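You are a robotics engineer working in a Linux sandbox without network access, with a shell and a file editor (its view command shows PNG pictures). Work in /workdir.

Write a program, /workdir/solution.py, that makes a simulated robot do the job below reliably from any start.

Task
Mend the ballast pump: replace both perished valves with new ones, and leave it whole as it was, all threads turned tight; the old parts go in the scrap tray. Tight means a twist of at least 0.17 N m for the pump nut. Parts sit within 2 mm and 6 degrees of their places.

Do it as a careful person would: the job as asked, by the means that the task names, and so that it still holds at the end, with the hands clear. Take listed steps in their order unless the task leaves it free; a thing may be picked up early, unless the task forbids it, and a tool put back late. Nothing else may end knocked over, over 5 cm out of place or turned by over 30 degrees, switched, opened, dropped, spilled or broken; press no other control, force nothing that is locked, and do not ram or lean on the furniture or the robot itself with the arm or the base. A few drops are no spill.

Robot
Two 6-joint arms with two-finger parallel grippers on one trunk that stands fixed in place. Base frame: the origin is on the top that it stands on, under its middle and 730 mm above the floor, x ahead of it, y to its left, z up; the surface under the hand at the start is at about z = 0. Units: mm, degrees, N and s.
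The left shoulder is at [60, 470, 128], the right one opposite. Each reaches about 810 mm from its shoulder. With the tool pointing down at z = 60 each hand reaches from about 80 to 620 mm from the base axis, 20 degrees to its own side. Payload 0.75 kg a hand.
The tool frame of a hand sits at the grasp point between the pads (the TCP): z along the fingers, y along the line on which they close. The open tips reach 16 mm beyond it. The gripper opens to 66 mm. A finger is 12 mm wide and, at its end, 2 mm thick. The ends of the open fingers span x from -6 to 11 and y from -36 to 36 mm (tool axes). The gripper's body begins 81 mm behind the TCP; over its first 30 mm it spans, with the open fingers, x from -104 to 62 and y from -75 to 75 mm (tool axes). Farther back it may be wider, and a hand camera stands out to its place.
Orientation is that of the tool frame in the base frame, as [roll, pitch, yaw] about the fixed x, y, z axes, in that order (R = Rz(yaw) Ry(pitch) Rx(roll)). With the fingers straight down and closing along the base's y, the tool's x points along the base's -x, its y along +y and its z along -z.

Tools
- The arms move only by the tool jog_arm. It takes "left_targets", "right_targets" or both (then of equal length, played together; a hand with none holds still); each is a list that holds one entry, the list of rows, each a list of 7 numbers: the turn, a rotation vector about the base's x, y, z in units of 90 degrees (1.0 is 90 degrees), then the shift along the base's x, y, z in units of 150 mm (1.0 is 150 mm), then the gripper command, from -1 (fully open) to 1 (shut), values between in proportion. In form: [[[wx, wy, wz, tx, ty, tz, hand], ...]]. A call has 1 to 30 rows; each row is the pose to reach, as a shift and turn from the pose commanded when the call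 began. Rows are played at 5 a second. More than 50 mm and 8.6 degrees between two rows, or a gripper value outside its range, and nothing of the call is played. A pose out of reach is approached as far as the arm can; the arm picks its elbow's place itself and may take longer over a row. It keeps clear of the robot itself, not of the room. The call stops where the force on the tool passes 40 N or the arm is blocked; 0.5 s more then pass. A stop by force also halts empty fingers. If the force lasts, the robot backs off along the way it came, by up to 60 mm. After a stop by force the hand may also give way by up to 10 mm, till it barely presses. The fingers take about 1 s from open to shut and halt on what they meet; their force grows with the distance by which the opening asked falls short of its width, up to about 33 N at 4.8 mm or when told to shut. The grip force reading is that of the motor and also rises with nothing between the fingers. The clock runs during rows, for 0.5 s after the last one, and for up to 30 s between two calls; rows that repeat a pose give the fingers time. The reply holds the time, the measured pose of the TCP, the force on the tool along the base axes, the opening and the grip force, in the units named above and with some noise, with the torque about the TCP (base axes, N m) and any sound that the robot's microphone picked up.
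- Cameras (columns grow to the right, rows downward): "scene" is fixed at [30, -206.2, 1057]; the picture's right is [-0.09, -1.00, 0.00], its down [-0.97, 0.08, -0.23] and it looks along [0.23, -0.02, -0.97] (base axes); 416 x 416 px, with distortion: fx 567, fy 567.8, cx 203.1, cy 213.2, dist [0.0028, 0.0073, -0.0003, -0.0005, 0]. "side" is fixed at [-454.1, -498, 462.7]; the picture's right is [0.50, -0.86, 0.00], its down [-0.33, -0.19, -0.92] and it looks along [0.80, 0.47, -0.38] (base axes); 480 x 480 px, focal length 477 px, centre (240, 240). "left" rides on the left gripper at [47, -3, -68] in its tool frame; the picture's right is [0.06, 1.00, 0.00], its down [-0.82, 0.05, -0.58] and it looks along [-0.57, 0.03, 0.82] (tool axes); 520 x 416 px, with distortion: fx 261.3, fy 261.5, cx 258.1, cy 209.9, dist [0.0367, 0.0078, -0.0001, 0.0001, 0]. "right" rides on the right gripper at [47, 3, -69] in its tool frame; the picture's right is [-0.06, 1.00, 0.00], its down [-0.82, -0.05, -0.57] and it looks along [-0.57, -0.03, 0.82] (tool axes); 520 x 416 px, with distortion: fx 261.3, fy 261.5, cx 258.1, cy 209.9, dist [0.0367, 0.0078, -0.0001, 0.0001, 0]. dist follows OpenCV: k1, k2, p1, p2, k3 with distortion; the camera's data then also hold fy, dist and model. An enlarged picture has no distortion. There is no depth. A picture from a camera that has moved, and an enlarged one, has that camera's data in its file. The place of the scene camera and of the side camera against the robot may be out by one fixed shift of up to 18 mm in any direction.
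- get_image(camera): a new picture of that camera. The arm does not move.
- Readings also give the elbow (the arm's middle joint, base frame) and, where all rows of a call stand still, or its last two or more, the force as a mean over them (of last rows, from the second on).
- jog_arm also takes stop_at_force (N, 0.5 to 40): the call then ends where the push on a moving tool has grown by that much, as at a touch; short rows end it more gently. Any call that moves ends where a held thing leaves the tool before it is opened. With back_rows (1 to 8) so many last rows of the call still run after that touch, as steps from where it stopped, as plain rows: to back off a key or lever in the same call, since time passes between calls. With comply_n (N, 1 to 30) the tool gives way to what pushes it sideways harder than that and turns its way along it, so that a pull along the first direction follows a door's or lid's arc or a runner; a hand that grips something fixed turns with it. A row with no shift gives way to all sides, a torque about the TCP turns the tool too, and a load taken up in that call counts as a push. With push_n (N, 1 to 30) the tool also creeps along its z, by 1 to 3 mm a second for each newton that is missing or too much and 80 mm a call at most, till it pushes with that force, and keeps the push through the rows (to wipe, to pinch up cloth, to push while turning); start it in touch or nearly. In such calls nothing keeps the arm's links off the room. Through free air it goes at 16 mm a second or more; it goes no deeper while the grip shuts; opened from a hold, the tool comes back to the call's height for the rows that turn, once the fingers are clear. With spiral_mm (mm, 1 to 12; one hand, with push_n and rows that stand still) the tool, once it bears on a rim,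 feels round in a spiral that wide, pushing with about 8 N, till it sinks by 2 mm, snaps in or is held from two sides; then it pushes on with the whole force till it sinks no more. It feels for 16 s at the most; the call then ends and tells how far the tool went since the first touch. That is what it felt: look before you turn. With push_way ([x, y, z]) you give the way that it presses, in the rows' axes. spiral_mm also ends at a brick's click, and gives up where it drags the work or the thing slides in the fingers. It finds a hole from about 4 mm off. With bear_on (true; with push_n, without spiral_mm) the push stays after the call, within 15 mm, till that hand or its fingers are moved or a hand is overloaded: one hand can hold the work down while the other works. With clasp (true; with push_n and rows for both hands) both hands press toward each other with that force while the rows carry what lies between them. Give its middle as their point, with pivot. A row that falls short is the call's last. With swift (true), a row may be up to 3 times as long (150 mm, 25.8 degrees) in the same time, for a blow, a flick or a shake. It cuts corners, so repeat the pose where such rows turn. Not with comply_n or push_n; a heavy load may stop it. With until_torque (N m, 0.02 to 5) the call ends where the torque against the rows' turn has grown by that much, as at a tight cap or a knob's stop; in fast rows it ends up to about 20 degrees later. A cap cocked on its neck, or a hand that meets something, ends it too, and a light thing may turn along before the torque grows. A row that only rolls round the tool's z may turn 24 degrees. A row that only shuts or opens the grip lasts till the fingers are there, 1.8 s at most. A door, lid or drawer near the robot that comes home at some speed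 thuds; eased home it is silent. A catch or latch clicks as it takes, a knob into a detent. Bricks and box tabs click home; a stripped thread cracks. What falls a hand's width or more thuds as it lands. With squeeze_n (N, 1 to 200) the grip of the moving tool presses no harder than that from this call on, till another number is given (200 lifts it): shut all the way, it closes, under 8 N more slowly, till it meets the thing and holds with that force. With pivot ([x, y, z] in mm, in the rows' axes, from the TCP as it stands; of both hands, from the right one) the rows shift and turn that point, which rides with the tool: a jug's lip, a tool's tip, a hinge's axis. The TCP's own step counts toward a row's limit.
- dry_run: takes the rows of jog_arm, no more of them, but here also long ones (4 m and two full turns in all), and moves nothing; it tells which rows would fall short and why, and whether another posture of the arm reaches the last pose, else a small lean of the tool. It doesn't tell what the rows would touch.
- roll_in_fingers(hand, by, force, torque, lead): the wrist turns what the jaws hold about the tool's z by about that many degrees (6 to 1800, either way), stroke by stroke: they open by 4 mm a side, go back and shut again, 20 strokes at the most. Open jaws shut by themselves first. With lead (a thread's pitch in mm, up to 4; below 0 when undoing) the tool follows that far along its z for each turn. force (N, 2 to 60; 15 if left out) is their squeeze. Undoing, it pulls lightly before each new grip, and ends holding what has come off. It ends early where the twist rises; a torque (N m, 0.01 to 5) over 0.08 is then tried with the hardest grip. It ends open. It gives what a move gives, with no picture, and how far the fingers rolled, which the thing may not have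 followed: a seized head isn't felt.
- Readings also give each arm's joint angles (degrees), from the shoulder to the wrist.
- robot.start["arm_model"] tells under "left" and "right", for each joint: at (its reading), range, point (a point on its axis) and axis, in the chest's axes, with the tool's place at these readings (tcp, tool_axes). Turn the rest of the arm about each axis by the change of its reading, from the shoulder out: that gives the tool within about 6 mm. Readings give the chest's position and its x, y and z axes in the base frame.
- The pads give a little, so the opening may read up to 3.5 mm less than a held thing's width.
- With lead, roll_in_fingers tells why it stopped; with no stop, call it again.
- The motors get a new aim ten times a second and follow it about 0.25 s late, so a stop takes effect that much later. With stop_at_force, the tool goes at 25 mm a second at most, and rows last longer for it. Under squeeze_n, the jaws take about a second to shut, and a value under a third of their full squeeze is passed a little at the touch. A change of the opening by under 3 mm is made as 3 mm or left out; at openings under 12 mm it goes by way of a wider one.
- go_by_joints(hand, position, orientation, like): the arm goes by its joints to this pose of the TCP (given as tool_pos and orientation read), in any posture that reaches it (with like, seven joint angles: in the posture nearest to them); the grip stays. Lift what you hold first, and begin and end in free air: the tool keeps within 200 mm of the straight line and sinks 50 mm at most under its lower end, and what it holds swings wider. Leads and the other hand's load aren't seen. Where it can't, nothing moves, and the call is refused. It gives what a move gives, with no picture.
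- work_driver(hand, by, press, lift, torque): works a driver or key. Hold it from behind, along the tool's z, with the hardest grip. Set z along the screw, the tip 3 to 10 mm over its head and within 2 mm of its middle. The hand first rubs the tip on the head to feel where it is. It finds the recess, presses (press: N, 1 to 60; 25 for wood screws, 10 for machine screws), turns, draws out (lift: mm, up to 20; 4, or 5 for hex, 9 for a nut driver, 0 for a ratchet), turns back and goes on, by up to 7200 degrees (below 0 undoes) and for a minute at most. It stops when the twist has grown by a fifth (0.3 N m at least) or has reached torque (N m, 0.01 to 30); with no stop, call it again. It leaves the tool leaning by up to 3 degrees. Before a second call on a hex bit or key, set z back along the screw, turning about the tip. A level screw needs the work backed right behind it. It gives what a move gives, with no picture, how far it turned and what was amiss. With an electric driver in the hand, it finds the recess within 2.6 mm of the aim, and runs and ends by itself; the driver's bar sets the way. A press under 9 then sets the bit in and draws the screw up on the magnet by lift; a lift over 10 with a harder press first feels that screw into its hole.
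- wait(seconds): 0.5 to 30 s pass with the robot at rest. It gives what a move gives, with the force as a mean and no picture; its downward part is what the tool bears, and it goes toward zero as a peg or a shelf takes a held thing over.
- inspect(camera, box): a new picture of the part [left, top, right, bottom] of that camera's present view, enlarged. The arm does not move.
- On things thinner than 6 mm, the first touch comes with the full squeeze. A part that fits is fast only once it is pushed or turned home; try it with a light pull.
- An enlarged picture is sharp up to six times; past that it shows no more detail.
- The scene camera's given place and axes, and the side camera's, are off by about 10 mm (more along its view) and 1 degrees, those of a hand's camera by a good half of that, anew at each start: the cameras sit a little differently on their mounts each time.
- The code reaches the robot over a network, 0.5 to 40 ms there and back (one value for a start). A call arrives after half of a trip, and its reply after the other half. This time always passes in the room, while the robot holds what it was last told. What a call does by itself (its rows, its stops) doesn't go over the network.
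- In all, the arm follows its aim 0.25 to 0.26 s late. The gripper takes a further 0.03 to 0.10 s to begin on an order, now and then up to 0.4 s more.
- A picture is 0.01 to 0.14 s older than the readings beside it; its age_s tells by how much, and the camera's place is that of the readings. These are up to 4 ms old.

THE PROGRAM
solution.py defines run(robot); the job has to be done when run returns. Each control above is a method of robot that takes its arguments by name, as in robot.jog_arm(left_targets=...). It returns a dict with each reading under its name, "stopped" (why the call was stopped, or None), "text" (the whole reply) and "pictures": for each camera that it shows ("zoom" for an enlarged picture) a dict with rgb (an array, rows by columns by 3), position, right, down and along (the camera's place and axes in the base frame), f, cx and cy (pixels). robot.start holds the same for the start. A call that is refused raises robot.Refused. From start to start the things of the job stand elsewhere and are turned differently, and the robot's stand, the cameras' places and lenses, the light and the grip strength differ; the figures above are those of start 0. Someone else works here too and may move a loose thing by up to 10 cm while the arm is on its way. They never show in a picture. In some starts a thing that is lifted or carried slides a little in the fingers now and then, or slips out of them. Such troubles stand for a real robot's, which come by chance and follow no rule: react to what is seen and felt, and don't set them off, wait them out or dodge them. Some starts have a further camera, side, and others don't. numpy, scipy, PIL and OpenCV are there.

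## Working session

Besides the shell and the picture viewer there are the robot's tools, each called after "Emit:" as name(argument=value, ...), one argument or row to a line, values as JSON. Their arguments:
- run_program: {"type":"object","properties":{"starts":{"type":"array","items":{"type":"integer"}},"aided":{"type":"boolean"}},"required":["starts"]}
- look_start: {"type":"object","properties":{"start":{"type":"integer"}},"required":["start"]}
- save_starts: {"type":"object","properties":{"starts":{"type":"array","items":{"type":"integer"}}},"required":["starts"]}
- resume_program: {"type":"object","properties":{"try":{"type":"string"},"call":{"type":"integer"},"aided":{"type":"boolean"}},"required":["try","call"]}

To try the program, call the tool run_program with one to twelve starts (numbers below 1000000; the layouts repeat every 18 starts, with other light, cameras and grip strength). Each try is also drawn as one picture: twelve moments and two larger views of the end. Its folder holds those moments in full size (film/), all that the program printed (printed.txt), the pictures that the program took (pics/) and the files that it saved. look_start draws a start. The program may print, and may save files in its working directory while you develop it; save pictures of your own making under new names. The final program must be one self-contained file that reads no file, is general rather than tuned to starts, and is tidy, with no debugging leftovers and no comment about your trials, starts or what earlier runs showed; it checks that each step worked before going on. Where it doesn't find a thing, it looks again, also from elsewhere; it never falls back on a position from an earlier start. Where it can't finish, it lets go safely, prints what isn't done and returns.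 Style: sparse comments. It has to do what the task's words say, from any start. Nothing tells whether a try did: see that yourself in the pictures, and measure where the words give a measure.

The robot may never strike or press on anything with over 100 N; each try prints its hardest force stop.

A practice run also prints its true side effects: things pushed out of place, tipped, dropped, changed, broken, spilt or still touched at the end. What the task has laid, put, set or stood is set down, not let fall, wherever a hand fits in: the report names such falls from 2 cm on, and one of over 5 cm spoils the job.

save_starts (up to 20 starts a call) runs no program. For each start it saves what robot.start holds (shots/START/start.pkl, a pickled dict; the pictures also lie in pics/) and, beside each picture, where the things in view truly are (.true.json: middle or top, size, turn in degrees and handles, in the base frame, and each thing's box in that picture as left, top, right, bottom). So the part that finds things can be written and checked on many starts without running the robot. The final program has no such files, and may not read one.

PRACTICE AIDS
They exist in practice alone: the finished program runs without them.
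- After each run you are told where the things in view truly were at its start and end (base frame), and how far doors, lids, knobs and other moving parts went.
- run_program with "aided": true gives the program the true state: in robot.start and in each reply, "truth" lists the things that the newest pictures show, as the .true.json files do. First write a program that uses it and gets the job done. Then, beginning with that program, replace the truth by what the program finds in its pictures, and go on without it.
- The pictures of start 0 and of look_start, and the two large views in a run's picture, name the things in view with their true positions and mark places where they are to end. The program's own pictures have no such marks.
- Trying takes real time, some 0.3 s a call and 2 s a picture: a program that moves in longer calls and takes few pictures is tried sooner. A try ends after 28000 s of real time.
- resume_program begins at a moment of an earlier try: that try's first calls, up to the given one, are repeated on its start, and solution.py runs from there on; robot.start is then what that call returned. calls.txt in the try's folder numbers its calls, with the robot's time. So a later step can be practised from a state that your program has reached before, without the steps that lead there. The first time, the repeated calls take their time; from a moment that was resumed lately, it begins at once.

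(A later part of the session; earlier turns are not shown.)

Emit:
run_program(
  starts=[126,127,128,129,130,131,132,134,136,138,140,142],
  aided=true,
)

```text
start 126: the program ran to its end; ended at 1720 s after 1109 calls; force stops 0; side effects: none; picture: runs/031_start126/film.png
truly, at the start (base frame, mm): new valve middle [366.0, -50.0, 12.0], turned 24.0 degrees; new valve middle [139.0, -50.0, 12.0], turned 115.0 degrees; valve plate middle [270.0, -100.0, 52.0], turned -90.0 degrees; pump head middle [262.0, -100.0, 70.0], turned -90.0 degrees; clamp bar middle [270.0, -100.0, 86.0], turned -90.0 degrees; pump nut middle [270.0, -55.0, 96.0], turned -90.0 degrees; pump nut middle [270.0, -145.0, 96.0], turned -90.0 degrees; scrap tray top [76.0, -256.0, 4.0], turned 120.0 degrees; large gear middle [290.0, 446.0, 38.0], turned -90.0 degrees; large gear middle [290.0, 524.0, 38.0], turned -90.0 degrees; gear holder middle [290.0, 485.0, 10.0], turned -90.0 degrees; leaflet middle [563.0, -264.0, 133.0], turned -102.0 degrees; leaflet middle [589.0, 320.0, 133.0], turned -90.0 degrees; bar rest middle [410.0, 310.0, 7.0], turned -90.0 degrees; bearing bar middle [410.0, 290.0, 17.0], turned -90.0 degrees; beacon mast middle [322.0, -607.0, 31.0], turned -90.0 degrees
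truly, at the end (base frame, mm): new valve middle [270.0, -83.0, 50.0], turned 89.0 degrees; valve plate middle [270.0, -99.0, 52.0], turned -90.0 degrees; pump head middle [262.0, -100.0, 70.0], turned -90.0 degrees; clamp bar middle [270.0, -99.0, 85.0], turned -90.0 degrees; pump nut middle [270.0, -55.0, 96.0], turned 55.0 degrees; pump nut middle [270.0, -145.0, 96.0], turned -133.0 degrees; perished valve middle [67.0, -239.0, 16.0], turned -61.0 degrees; perished valve middle [85.0, -273.0, 16.0], turned -61.0 degrees; scrap tray top [76.0, -256.0, 4.0], turned 120.0 degrees; large gear middle [290.0, 446.0, 38.0], turned -90.0 degrees; large gear middle [290.0, 524.0, 38.0], turned -90.0 degrees; gear holder middle [290.0, 485.0, 10.0], turned -90.0 degrees; leaflet middle [589.0, 320.0, 133.0], turned -90.0 degrees; drive joint middle [325.0, 95.0, 15.0], turned -90.0 degrees; gearbox nut middle [257.0, 95.0, 7.0], turned -90.0 degrees; bar rest middle [410.0, 310.0, 7.0], turned -90.0 degrees
Mishap: the arm was stopped: injected: the thing left
Mishap: the arm was stopped: injected: the thing left
Mishap: the pump head does not come down
Mishap: the arm was stopped: injected: the thing left
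END ok

start 127: the program ran to its end; ended at 1311 s after 762 calls; force stops 0; side effects: none; picture: runs/031_start127/film.png
truly, at the start (base frame, mm): new valve middle [330.0, -65.0, 12.0], turned 74.0 degrees; new valve middle [228.0, -6.0, 12.0], turned 23.0 degrees; valve plate middle [220.0, -100.0, 52.0], turned -90.0 degrees; pump head middle [212.0, -100.0, 70.0], turned -90.0 degrees; clamp bar middle [220.0, -100.0, 86.0], turned -90.0 degrees; pump nut middle [220.0, -55.0, 96.0], turned -90.0 degrees; pump nut middle [220.0, -145.0, 96.0], turned -90.0 degrees; scrap tray top [234.0, -320.0, 4.0], turned 149.0 degrees; large gear middle [240.0, 446.0, 38.0], turned -90.0 degrees; large gear middle [240.0, 524.0, 38.0], turned -90.0 degrees; gear holder middle [240.0, 485.0, 10.0], turned -90.0 degrees; beacon mast middle [272.0, -607.0, 31.0], turned -90.0 degrees; bearing bar middle [360.0, 290.0, 17.0], turned -90.0 degrees; bar rest middle [360.0, 310.0, 7.0], turned -90.0 degrees; snorkel mast middle [272.0, -645.0, 34.0], turned -90.0 degrees; leaflet middle [539.0, 320.0, 133.0], turned -90.0 degrees
truly, at the end (base frame, mm): new valve middle [220.0, -117.0, 50.0], turned 90.0 degrees; new valve middle [220.0, -83.0, 50.0], turned 90.0 degrees; valve plate middle [220.0, -99.0, 52.0], turned -90.0 degrees; pump head middle [212.0, -99.0, 70.0], turned -90.0 degrees; clamp bar middle [268.0, 36.0, 5.0], turned -94.0 degrees; pump nut middle [176.0, -247.0, 7.0], turned -173.0 degrees; pump nut middle [355.0, -139.0, 7.0], turned 103.0 degrees; perished valve middle [252.0, -329.0, 16.0], turned 149.0 degrees; perished valve middle [220.0, -310.0, 16.0], turned -31.0 degrees; scrap tray top [234.0, -319.0, 4.0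], turned 149.0 degrees; drive joint middle [279.0, 98.0, 15.0], turned -86.0 degrees; gearbox nut middle [207.0, 95.0, 7.0], turned -90.0 degrees; gearbox nut middle [145.0, 95.0, 7.0], turned -90.0 degrees; bronze bush middle [135.0, 185.0, 8.0], turned -90.0 degrees; bronze bush middle [135.0, 240.0, 8.0], turned -90.0 degrees; bearing bar middle [360.0, 290.0, 17.0], turned -90.0 degrees
Mishap: the arm was stopped: injected: the thing left
Mishap: the arm was stopped: injected: the thing left
Mishap: the hand finds no room at the clamp bar
Mishap: the hand finds no room at the clamp bar
Mishap: the hand finds no room at the clamp bar
Mishap: the hand finds no room at the clamp bar
Mishap: the hand finds no room at the clamp bar
Mishap: the hand finds no room at the clamp bar
Mishap: the fingers missed the clamp bar
END step 12 Trouble: the fingers missed the clamp bar

start 128: the program ran to its end; ended at 1703 s after 1066 calls; force stops 0; side effects: none; picture: runs/031_start128/film.png
truly, at the start (base frame, mm): new valve middle [312.0, -7.0, 12.0], turned -90.0 degrees; new valve middle [298.0, 33.0, 12.0], turned -105.0 degrees; valve plate middle [320.0, -100.0, 52.0], turned -90.0 degrees; pump head middle [312.0, -100.0, 70.0], turned -90.0 degrees; clamp bar middle [320.0, -100.0, 86.0], turned -90.0 degrees; pump nut middle [320.0, -55.0, 96.0], turned -90.0 degrees; pump nut middle [320.0, -145.0, 96.0], turned -90.0 degrees; scrap tray top [284.0, -240.0, 4.0], turned -20.0 degrees; large gear middle [340.0, 446.0, 38.0], turned -90.0 degrees; large gear middle [340.0, 524.0, 38.0], turned -90.0 degrees; gear holder middle [340.0, 485.0, 10.0], turned -90.0 degrees; leaflet middle [555.0, -276.0, 133.0], turned -80.0 degrees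; scrap tray middle [284.0, -240.0, 11.0], turned 160.0 degrees; bearing bar middle [460.0, 290.0, 17.0], turned -90.0 degrees; bar rest middle [460.0, 310.0, 7.0], turned -90.0 degrees; bronze bush middle [235.0, 350.0, 8.0], turned -90.0 degrees
truly, at the end (base frame, mm): new valve middle [320.0, -116.0, 49.0], turned -91.0 degrees; valve plate middle [320.0, -99.0, 52.0], turned -90.0 degrees; pump head middle [312.0, -99.0, 72.0], turned 90.0 degrees; clamp bar middle [320.0, -101.0, 87.0], turned -90.0 degrees; pump nut middle [320.0, -55.0, 99.0], turned 66.0 degrees; pump nut middle [320.0, -145.0, 97.0], turned -1.0 degrees; perished valve middle [265.0, -234.0, 16.0], turned -179.0 degrees; perished valve middle [303.0, -247.0, 16.0], turned -180.0 degrees; scrap tray top [285.0, -242.0, 4.0], turned -19.0 degrees; large gear middle [340.0, 446.0, 38.0], turned -90.0 degrees; large gear middle [340.0, 524.0, 38.0], turned -90.0 degrees; gear holder middle [340.0, 485.0, 10.0], turned -90.0 degrees; drive joint middle [375.0, 95.0, 15.0], turned -90.0 degrees; gearbox nut middle [307.0, 95.0, 7.0], turned -90.0 degrees; gearbox nut middle [245.0, 95.0, 7.0], turned -90.0 degrees; drive joint middle [430.0, 95.0, 15.0], turned -90.0 degrees
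Mishap: the arm was stopped: injected: the thing left
Mishap: the arm was stopped: injected: the thing left
Mishap: the arm was stopped: injected: the thing left
Mishap: the arm was stopped: injected: the thing left
Mishap: the nut does not turn
END ok

start 129: the program ran to its end; ended at 6386 s after 4479 calls; force stops 1, the hardest at 52 N; side effects: pump nut is still touched; picture: runs/031_start129/film.png
truly, at the start (base frame, mm): new valve middle [314.0, 11.0, 12.0], turned 38.0 degrees; new valve middle [20.0, -153.0, 12.0], turned 155.0 degrees; valve plate middle [220.0, -100.0, 52.0], turned -90.0 degrees; pump head middle [212.0, -100.0, 70.0], turned -90.0 degrees; clamp bar middle [220.0, -100.0, 86.0], turned -90.0 degrees; pump nut middle [220.0, -55.0, 96.0], turned -90.0 degrees; pump nut middle [220.0, -145.0, 96.0], turned -90.0 degrees; scrap tray top [286.0, -325.0, 4.0], turned 106.0 degrees; large gear middle [240.0, 446.0, 38.0], turned -90.0 degrees; large gear middle [240.0, 524.0, 38.0], turned -90.0 degrees; gear holder middle [240.0, 485.0, 10.0], turned -90.0 degrees; scrap tray middle [286.0, -325.0, 11.0], turned -74.0 degrees; bearing bar middle [360.0, 290.0, 17.0], turned -90.0 degrees; bar rest middle [360.0, 310.0, 7.0], turned -90.0 degrees; leaflet middle [492.0, -128.0, 133.0], turned -99.0 degrees; leaflet middle [539.0, 320.0, 133.0], turned -90.0 degrees
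truly, at the end (base frame, mm): new valve middle [220.0, -117.0, 50.0], turned 90.0 degrees; new valve middle [220.0, -83.0, 50.0], turned -91.0 degrees; valve plate middle [220.0, -99.0, 52.0], turned -90.0 degrees; pump head middle [211.0, -100.0, 70.0], turned -90.0 degrees; clamp bar middle [221.0, -100.0, 86.0], turned -90.0 degrees; pump nut middle [219.0, -55.0, 99.0], turned 88.0 degrees; pump nut middle [220.0, -145.0, 96.0], turned 123.0 degrees; perished valve middle [292.0, -344.0, 16.0], turned -92.0 degrees; perished valve middle [284.0, -302.0, 16.0], turned -92.0 degrees; scrap tray top [286.0, -325.0, 4.0], turned 106.0 degrees; gearbox nut middle [207.0, 95.0, 7.0], turned -90.0 degrees; drive joint middle [275.0, 95.0, 15.0], turned -90.0 degrees; gearbox nut middle [145.0, 95.0, 7.0], turned -90.0 degrees; drive joint middle [330.0, 95.0, 15.0], turned -90.0 degrees; leaflet middle [492.0, -128.0, 133.0], turned -99.0 degrees; bronze bush middle [135.0, 185.0, 8.0], turned -90.0 degrees
Mishap: the arm was stopped: injected: the thing left
Mishap: the arm was stopped: injected: the thing left
Mishap: the arm was stopped: injected: the thing left
Mishap: the arm was stopped: injected: the thing left
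Mishap: the nut does not sit right
Mishap: the nut does not come down
Mishap: the nut does not come down
Mishap: the nut does not come down
Mishap: the nut does not come down
Mishap: the nut does not come down
Mishap: the nut does not come down
Mishap: the nut does not come down
END step 14 Trouble: the nut does not come down

start 130: the program ran to its end; ended at 1687 s after 1123 calls; force stops 0; side effects: none; picture: runs/031_start130/film.png
truly, at the start (base frame, mm): new valve middle [200.0, 1.0, 12.0], turned -15.0 degrees; new valve middle [138.0, -116.0, 12.0], turned 81.0 degrees; valve plate middle [220.0, -100.0, 52.0], turned -90.0 degrees; pump head middle [211.0, -100.0, 70.0], turned -90.0 degrees; clamp bar middle [220.0, -100.0, 86.0], turned -90.0 degrees; pump nut middle [220.0, -55.0, 96.0], turned -90.0 degrees; pump nut middle [220.0, -145.0, 96.0], turned -90.0 degrees; scrap tray top [241.0, -308.0, 4.0], turned 76.0 degrees; large gear middle [240.0, 446.0, 38.0], turned -90.0 degrees; large gear middle [240.0, 524.0, 38.0], turned -90.0 degrees; gear holder middle [240.0, 485.0, 10.0], turned -90.0 degrees; scrap tray middle [241.0, -308.0, 11.0], turned -104.0 degrees; bearing bar middle [360.0, 290.0, 17.0], turned -90.0 degrees; leaflet middle [509.0, -175.0, 133.0], turned -99.0 degrees; bar rest middle [360.0, 310.0, 7.0], turned -90.0 degrees; leaflet middle [539.0, 320.0, 133.0], turned -90.0 degrees
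truly, at the end (base frame, mm): new valve middle [220.0, -83.0, 50.0], turned 89.0 degrees; new valve middle [220.0, -117.0, 50.0], turned 89.0 degrees; valve plate middle [220.0, -99.0, 52.0], turned -90.0 degrees; pump head middle [212.0, -99.0, 70.0], turned -90.0 degrees; clamp bar middle [221.0, -100.0, 85.0], turned -90.0 degrees; pump nut middle [220.0, -55.0, 96.0], turned 14.0 degrees; pump nut middle [220.0, -145.0, 96.0], turned -168.0 degrees; perished valve middle [236.0, -326.0, 16.0], turned -121.0 degrees; perished valve middle [245.0, -289.0, 16.0], turned -122.0 degrees; scrap tray top [241.0, -308.0, 4.0], turned 76.0 degrees; drive joint middle [275.0, 95.0, 15.0], turned -90.0 degrees; gearbox nut middle [207.0, 95.0, 7.0], turned -90.0 degrees; gearbox nut middle [145.0, 95.0, 7.0], turned -90.0 degrees; drive joint middle [330.0, 95.0, 15.0], turned -90.0 degrees; large gear middle [240.0, 446.0, 38.0], turned -90.0 degrees; large gear middle [240.0, 524.0, 38.0], turned -90.0 degrees
Mishap: the arm was stopped: injected: the thing left
Mishap: the nut does not come down
Mishap: the nut does not come down
Mishap: the arm was stopped: injected: the thing left
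END ok

start 131: the program ran to its end; ended at 1691 s after 1074 calls; force stops 0; side effects: none; picture: runs/031_start131/film.png
truly, at the start (base frame, mm): new valve middle [252.0, 28.0, 12.0], turned 114.0 degrees; new valve middle [183.0, -264.0, 12.0], turned 17.0 degrees; valve plate middle [220.0, -100.0, 52.0], turned -90.0 degrees; pump head middle [211.0, -100.0, 70.0], turned -90.0 degrees; clamp bar middle [220.0, -100.0, 86.0], turned -90.0 degrees; pump nut middle [220.0, -55.0, 96.0], turned -90.0 degrees; pump nut middle [220.0, -145.0, 96.0], turned -90.0 degrees; scrap tray top [300.0, -314.0, 4.0], turned -142.0 degrees; leaflet middle [539.0, 320.0, 133.0], turned -90.0 degrees; large gear middle [240.0, 446.0, 38.0], turned -90.0 degrees; large gear middle [240.0, 524.0, 38.0], turned -90.0 degrees; scrap tray middle [300.0, -314.0, 11.0], turned 38.0 degrees; leaflet middle [492.0, -213.0, 133.0], turned -88.0 degrees; gear holder middle [240.0, 485.0, 10.0], turned -90.0 degrees; bar rest middle [360.0, 310.0, 7.0], turned -90.0 degrees; bearing bar middle [360.0, 290.0, 17.0], turned -90.0 degrees
truly, at the end (base frame, mm): new valve middle [220.0, -117.0, 50.0], turned 91.0 degrees; new valve middle [220.0, -83.0, 50.0], turned 90.0 degrees; valve plate middle [220.0, -99.0, 52.0], turned -90.0 degrees; pump head middle [211.0, -100.0, 70.0], turned -90.0 degrees; clamp bar middle [220.0, -101.0, 85.0], turned -90.0 degrees; pump nut middle [220.0, -55.0, 96.0], turned 59.0 degrees; pump nut middle [220.0, -145.0, 96.0], turned -28.0 degrees; perished valve middle [317.0, -300.0, 16.0], turned 59.0 degrees; perished valve middle [287.0, -322.0, 12.0], turned 120.0 degrees; scrap tray top [300.0, -314.0, 4.0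], turned -142.0 degrees; leaflet middle [539.0, 320.0, 133.0], turned -90.0 degrees; large gear middle [240.0, 446.0, 38.0], turned -90.0 degrees; large gear middle [240.0, 524.0, 38.0], turned -90.0 degrees; gear holder middle [240.0, 485.0, 10.0], turned -90.0 degrees; drive joint middle [275.0, 95.0, 15.0], turned -90.0 degrees; gearbox nut middle [207.0, 95.0, 7.0], turned -90.0 degrees
Mishap: the pump head does not come down
Mishap: the arm was stopped: injected: the thing left
Mishap: the arm was stopped: injected: the thing left
Mishap: the fingers missed the perished valve
Mishap: the arm was stopped: injected: the thing left
END ok

start 132: the program ran to its end; ended at 1848 s after 1203 calls; force stops 0; side effects: none; picture: runs/031_start132/film.png
truly, at the start (base frame, mm): new valve middle [234.0, 8.0, 12.0], turned -130.0 degrees; new valve middle [171.0, -154.0, 12.0], turned -55.0 degrees; valve plate middle [270.0, -100.0, 52.0], turned -90.0 degrees; pump head middle [261.0, -100.0, 70.0], turned -90.0 degrees; clamp bar middle [270.0, -100.0, 86.0], turned -90.0 degrees; pump nut middle [270.0, -55.0, 96.0], turned -90.0 degrees; pump nut middle [270.0, -145.0, 96.0], turned -90.0 degrees; scrap tray top [215.0, -248.0, 4.0], turned 112.0 degrees; drive joint middle [325.0, 95.0, 15.0], turned -90.0 degrees; gearbox nut middle [257.0, 95.0, 7.0], turned -90.0 degrees; drive joint middle [380.0, 95.0, 15.0], turned -90.0 degrees; gearbox nut middle [195.0, 95.0, 7.0], turned -90.0 degrees; scrap tray middle [215.0, -248.0, 11.0], turned -68.0 degrees; bronze bush middle [185.0, 185.0, 8.0], turned -90.0 degrees; bronze bush middle [185.0, 240.0, 8.0], turned -90.0 degrees; beacon mast middle [322.0, -607.0, 31.0], turned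 -90.0 degrees
truly, at the end (base frame, mm): new valve middle [270.0, -83.0, 50.0], turned -90.0 degrees; new valve middle [270.0, -117.0, 50.0], turned -91.0 degrees; valve plate middle [270.0, -99.0, 52.0], turned -90.0 degrees; pump head middle [261.0, -100.0, 70.0], turned -90.0 degrees; clamp bar middle [270.0, -99.0, 85.0], turned -90.0 degrees; pump nut middle [270.0, -55.0, 96.0], turned -13.0 degrees; pump nut middle [270.0, -145.0, 96.0], turned 57.0 degrees; perished valve middle [223.0, -265.0, 16.0], turned -93.0 degrees; perished valve middle [211.0, -233.0, 16.0], turned -60.0 degrees; scrap tray top [215.0, -248.0, 4.0], turned 112.0 degrees; large gear middle [290.0, 524.0, 38.0], turned -90.0 degrees; gear holder middle [290.0, 485.0, 10.0], turned -90.0 degrees; drive joint middle [325.0, 95.0, 15.0], turned -90.0 degrees; gearbox nut middle [257.0, 95.0, 7.0], turned -90.0 degrees; gearbox nut middle [195.0, 95.0, 7.0], turned -90.0 degrees; drive joint middle [380.0, 95.0, 15.0], turned -90.0 degrees
Mishap: the arm was stopped: injected: the thing left
Mishap: the arm was stopped: injected: the thing left
Mishap: the arm was stopped: injected: the thing left
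Mishap: the arm was stopped: injected: the thing left
END ok

start 134: the program ran to its end; ended at 768 s after 339 calls; force stops 0; side effects: none; picture: runs/031_start134/film.png
truly, at the start (base frame, mm): new valve middle [144.0, -72.0, 12.0], turned 166.0 degrees; new valve middle [102.0, -138.0, 12.0], turned 94.0 degrees; valve plate middle [220.0, -100.0, 52.0], turned -90.0 degrees; pump head middle [212.0, -100.0, 70.0], turned -90.0 degrees; clamp bar middle [220.0, -100.0, 86.0], turned -90.0 degrees; pump nut middle [220.0, -55.0, 96.0], turned -90.0 degrees; pump nut middle [220.0, -145.0, 96.0], turned -90.0 degrees; scrap tray top [275.0, -347.0, 4.0], turned 165.0 degrees; beacon mast middle [272.0, -607.0, 31.0], turned -90.0 degrees; leaflet middle [539.0, 320.0, 133.0], turned -90.0 degrees; snorkel mast middle [272.0, -645.0, 34.0], turned -90.0 degrees; large gear middle [240.0, 446.0, 38.0], turned -90.0 degrees; large gear middle [240.0, 524.0, 38.0], turned -90.0 degrees; gear holder middle [240.0, 485.0, 10.0], turned -90.0 degrees; scrap tray middle [275.0, -347.0, 11.0], turned -15.0 degrees; periscope middle [272.0, -683.0, 45.0], turned -90.0 degrees
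truly, at the end (base frame, mm): new valve middle [144.0, -72.0, 12.0], turned 166.0 degrees; new valve middle [102.0, -138.0, 12.0], turned 94.0 degrees; valve plate middle [220.0, -100.0, 52.0], turned -90.0 degrees; pump head middle [212.0, -100.0, 70.0], turned -90.0 degrees; clamp bar middle [125.0, -185.0, 5.0], turned -134.0 degrees; pump nut middle [35.0, -149.0, 7.0], turned 29.0 degrees; pump nut middle [287.0, -248.0, 7.0], turned -32.0 degrees; scrap tray top [275.0, -347.0, 4.0], turned 165.0 degrees; drive joint middle [330.0, 95.0, 15.0], turned -90.0 degrees; drive joint middle [275.0, 95.0, 15.0], turned -90.0 degrees; gearbox nut middle [207.0, 95.0, 7.0], turned -90.0 degrees; gearbox nut middle [145.0, 95.0, 7.0], turned -90.0 degrees; leaflet middle [539.0, 320.0, 133.0], turned -90.0 degrees; large gear middle [240.0, 446.0, 38.0], turned -90.0 degrees; large gear middle [240.0, 524.0, 38.0], turned -90.0 degrees; bronze bush middle [135.0, 185.0, 8.0], turned -90.0 degrees
Mishap: the arm was stopped: injected: the thing left
Mishap: the arm was stopped: injected: the thing left
Mishap: the hand finds no room at the clamp bar
Mishap: the hand finds no room at the clamp bar
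Mishap: the hand finds no room at the clamp bar
Mishap: the hand finds no room at the clamp bar
Mishap: the hand finds no room at the clamp bar
Mishap: the hand finds no room at the clamp bar
Mishap: the hand finds no room at the clamp bar
END step 3 Trouble: the hand finds no room at the clamp bar

start 136: the program ran to its end; ended at 1583 s after 993 calls; force stops 0; side effects: none; picture: runs/031_start136/film.png
truly, at the start (base frame, mm): new valve middle [111.0, -211.0, 12.0], turned 58.0 degrees; new valve middle [376.0, 23.0, 12.0], turned -164.0 degrees; valve plate middle [320.0, -100.0, 52.0], turned -90.0 degrees; pump head middle [312.0, -100.0, 70.0], turned -90.0 degrees; clamp bar middle [320.0, -100.0, 86.0], turned -90.0 degrees; pump nut middle [320.0, -55.0, 96.0], turned -90.0 degrees; pump nut middle [320.0, -145.0, 96.0], turned -90.0 degrees; scrap tray top [324.0, -249.0, 4.0], turned 176.0 degrees; large gear middle [340.0, 446.0, 38.0], turned -90.0 degrees; large gear middle [340.0, 524.0, 38.0], turned -90.0 degrees; gear holder middle [340.0, 485.0, 10.0], turned -90.0 degrees; bronze bush middle [235.0, 350.0, 8.0], turned -90.0 degrees; scrap tray middle [324.0, -249.0, 11.0], turned -4.0 degrees; bronze bush middle [235.0, 295.0, 8.0], turned -90.0 degrees; leaflet middle [519.0, -206.0, 133.0], turned -93.0 degrees; bearing bar middle [460.0, 290.0, 17.0], turned -90.0 degrees
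truly, at the end (base frame, mm): new valve middle [320.0, -83.0, 50.0], turned 90.0 degrees; new valve middle [320.0, -117.0, 50.0], turned 90.0 degrees; valve plate middle [320.0, -99.0, 52.0], turned -90.0 degrees; pump head middle [312.0, -100.0, 70.0], turned -90.0 degrees; clamp bar middle [320.0, -100.0, 85.0], turned -90.0 degrees; pump nut middle [320.0, -55.0, 96.0], turned -58.0 degrees; pump nut middle [320.0, -145.0, 96.0], turned 76.0 degrees; perished valve middle [304.0, -240.0, 12.0], turned -91.0 degrees; perished valve middle [322.0, -264.0, 12.0], turned 143.0 degrees; scrap tray top [324.0, -249.0, 4.0], turned 176.0 degrees; drive joint middle [375.0, 95.0, 15.0], turned -90.0 degrees; gearbox nut middle [307.0, 95.0, 7.0], turned -90.0 degrees; large gear middle [340.0, 446.0, 38.0], turned -90.0 degrees; leaflet middle [519.0, -206.0, 133.0], turned -93.0 degrees; large gear middle [340.0, 524.0, 38.0], turned -90.0 degrees; gearbox nut middle [245.0, 95.0, 7.0], turned -90.0 degrees
Mishap: the nut does not come down
Mishap: the arm was stopped: injected: the thing left
Mishap: the arm was stopped: injected: the thing left
Mishap: the arm was stopped: injected: the thing left
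END ok

start 138: the program ran to its end; ended at 1142 s after 544 calls; force stops 0; side effects: pump clamp is still touched; picture: runs/031_start138/film.png
truly, at the start (base frame, mm): new valve middle [190.0, -139.0, 12.0], turned -37.0 degrees; new valve middle [216.0, -46.0, 12.0], turned -177.0 degrees; valve plate middle [320.0, -100.0, 52.0], turned -90.0 degrees; pump head middle [312.0, -100.0, 70.0], turned -90.0 degrees; clamp bar middle [320.0, -100.0, 86.0], turned -90.0 degrees; pump nut middle [320.0, -55.0, 96.0], turned -90.0 degrees; pump nut middle [320.0, -145.0, 96.0], turned -90.0 degrees; scrap tray top [351.0, -317.0, 4.0], turned 67.0 degrees; gearbox nut middle [307.0, 95.0, 7.0], turned -90.0 degrees; scrap tray middle [351.0, -317.0, 11.0], turned -113.0 degrees; gearbox nut middle [245.0, 95.0, 7.0], turned -90.0 degrees; drive joint middle [375.0, 95.0, 15.0], turned -90.0 degrees; drive joint middle [430.0, 95.0, 15.0], turned -90.0 degrees; bronze bush middle [235.0, 185.0, 8.0], turned -90.0 degrees; beacon mast middle [372.0, -607.0, 31.0], turned -90.0 degrees; bronze bush middle [235.0, 240.0, 8.0], turned -90.0 degrees
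truly, at the end (base frame, mm): new valve middle [190.0, -139.0, 12.0], turned -37.0 degrees; new valve middle [216.0, -46.0, 12.0], turned -177.0 degrees; valve plate middle [320.0, -100.0, 52.0], turned -90.0 degrees; pump head middle [311.0, -99.0, 70.0], turned -90.0 degrees; clamp bar middle [313.0, -94.0, 91.0], turned -90.0 degrees; pump nut middle [424.0, -197.0, 7.0], turned -114.0 degrees; pump nut middle [136.0, -185.0, 7.0], turned 116.0 degrees; scrap tray top [351.0, -317.0, 4.0], turned 67.0 degrees; gearbox nut middle [307.0, 95.0, 7.0], turned -90.0 degrees; drive joint middle [375.0, 95.0, 15.0], turned -90.0 degrees; gearbox nut middle [245.0, 95.0, 7.0], turned -90.0 degrees; drive joint middle [430.0, 95.0, 15.0], turned -90.0 degrees; scrap tray middle [351.0, -317.0, 11.0], turned -113.0 degrees; leaflet middle [600.0, -181.0, 133.0], turned -98.0 degrees; gear holder middle [340.0, 485.0, 10.0], turned -90.0 degrees; bronze bush middle [235.0, 185.0, 8.0], turned -90.0 degrees
Mishap: the arm was stopped: injected: the thing left
Mishap: the arm was stopped: injected: the thing left
Mishap: the fingers missed the clamp bar
Mishap: the fingers missed the clamp bar
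Mishap: the fingers missed the clamp bar
Mishap: the fingers missed the clamp bar
Mishap: the fingers missed the clamp bar
Mishap: the fingers missed the clamp bar
Mishap: the fingers missed the clamp bar
END step 3 Trouble: the fingers missed the clamp bar

start 140: the program ran to its end; ended at 1584 s after 1014 calls; force stops 0; side effects: none; picture: runs/031_start140/film.png
truly, at the start (base frame, mm): new valve middle [150.0, -49.0, 12.0], turned -178.0 degrees; new valve middle [322.0, -277.0, 12.0], turned -179.0 degrees; valve plate middle [220.0, -100.0, 52.0], turned -90.0 degrees; pump head middle [211.0, -100.0, 70.0], turned -90.0 degrees; clamp bar middle [220.0, -100.0, 86.0], turned -90.0 degrees; pump nut middle [220.0, -55.0, 96.0], turned -90.0 degrees; pump nut middle [220.0, -145.0, 96.0], turned -90.0 degrees; scrap tray top [240.0, -296.0, 4.0], turned 79.0 degrees; leaflet middle [466.0, -282.0, 133.0], turned -87.0 degrees; leaflet middle [539.0, 320.0, 133.0], turned -90.0 degrees; large gear middle [240.0, 446.0, 38.0], turned -90.0 degrees; large gear middle [240.0, 524.0, 38.0], turned -90.0 degrees; scrap tray middle [240.0, -296.0, 11.0], turned -101.0 degrees; gear holder middle [240.0, 485.0, 10.0], turned -90.0 degrees; bearing bar middle [360.0, 290.0, 17.0], turned -90.0 degrees; bar rest middle [360.0, 310.0, 7.0], turned -90.0 degrees
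truly, at the end (base frame, mm): new valve middle [220.0, -83.0, 50.0], turned -90.0 degrees; valve plate middle [221.0, -100.0, 52.0], turned -90.0 degrees; pump head middle [212.0, -99.0, 70.0], turned -90.0 degrees; clamp bar middle [220.0, -100.0, 85.0], turned -90.0 degrees; pump nut middle [220.0, -55.0, 96.0], turned 47.0 degrees; pump nut middle [220.0, -145.0, 96.0], turned 118.0 degrees; perished valve middle [236.0, -315.0, 16.0], turned -89.0 degrees; perished valve middle [244.0, -277.0, 16.0], turned -75.0 degrees; scrap tray top [240.0, -296.0, 4.0], turned 79.0 degrees; drive joint middle [275.0, 95.0, 15.0], turned -90.0 degrees; gearbox nut middle [207.0, 95.0, 7.0], turned -90.0 degrees; leaflet middle [539.0, 320.0, 133.0], turned -90.0 degrees; gearbox nut middle [145.0, 95.0, 7.0], turned -90.0 degrees; drive joint middle [330.0, 95.0, 15.0], turned -90.0 degrees; large gear middle [240.0, 446.0, 38.0], turned -90.0 degrees; large gear middle [240.0, 524.0, 38.0], turned -90.0 degrees
Mishap: the arm was stopped: injected: the thing left
Mishap: the arm was stopped: injected: the thing left
Mishap: the arm was stopped: injected: the thing left
Mishap: the arm was stopped: injected: the thing left
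Mishap: the arm was stopped: stopped in row 4 (right hand): the held thing left the tool; the commanded pose is now the measured one
END ok

start 142: the program ran to its end; ended at 1829 s after 1185 calls; force stops 0; side effects: none; picture: runs/031_start142/film.png
truly, at the start (base frame, mm): new valve middle [259.0, -83.0, 12.0], turned 80.0 degrees; new valve middle [158.0, -220.0, 12.0], turned -63.0 degrees; valve plate middle [320.0, -150.0, 52.0], turned -90.0 degrees; pump head middle [311.0, -150.0, 70.0], turned -90.0 degrees; clamp bar middle [320.0, -150.0, 86.0], turned -90.0 degrees; pump nut middle [320.0, -105.0, 96.0], turned -90.0 degrees; pump nut middle [320.0, -195.0, 96.0], turned -90.0 degrees; scrap tray top [375.0, -371.0, 4.0], turned 57.0 degrees; large gear middle [340.0, 474.0, 38.0], turned -90.0 degrees; large gear middle [340.0, 396.0, 38.0], turned -90.0 degrees; gear holder middle [340.0, 435.0, 10.0], turned -90.0 degrees; scrap tray middle [375.0, -371.0, 11.0], turned -123.0 degrees; bar rest middle [460.0, 260.0, 7.0], turned -90.0 degrees; bearing bar middle [460.0, 240.0, 17.0], turned -90.0 degrees; bronze bush middle [235.0, 300.0, 8.0], turned -90.0 degrees; leaflet middle [639.0, 270.0, 133.0], turned -90.0 degrees
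truly, at the end (base frame, mm): new valve middle [320.0, -167.0, 50.0], turned 91.0 degrees; new valve middle [320.0, -133.0, 50.0], turned -90.0 degrees; valve plate middle [320.0, -150.0, 52.0], turned -90.0 degrees; pump head middle [312.0, -149.0, 70.0], turned -90.0 degrees; clamp bar middle [320.0, -149.0, 85.0], turned -90.0 degrees; pump nut middle [320.0, -105.0, 96.0], turned -172.0 degrees; pump nut middle [320.0, -195.0, 96.0], turned 70.0 degrees; perished valve middle [371.0, -390.0, 12.0], turned -59.0 degrees; perished valve middle [386.0, -354.0, 16.0], turned -119.0 degrees; scrap tray top [375.0, -371.0, 4.0], turned 57.0 degrees; large gear middle [340.0, 474.0, 38.0], turned -90.0 degrees; large gear middle [340.0, 396.0, 38.0], turned -90.0 degrees; gear holder middle [340.0, 435.0, 10.0], turned -90.0 degrees; drive joint middle [375.0, 45.0, 15.0], turned -90.0 degrees; gearbox nut middle [307.0, 45.0, 7.0], turned -90.0 degrees; gearbox nut middle [245.0, 45.0, 7.0], turned -90.0 degrees
Mishap: the arm was stopped: injected: the thing left
Mishap: the arm was stopped: injected: the thing left
Mishap: the arm was stopped: injected: the thing left
Mishap: the arm was stopped: injected: the thing left
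END ok
```

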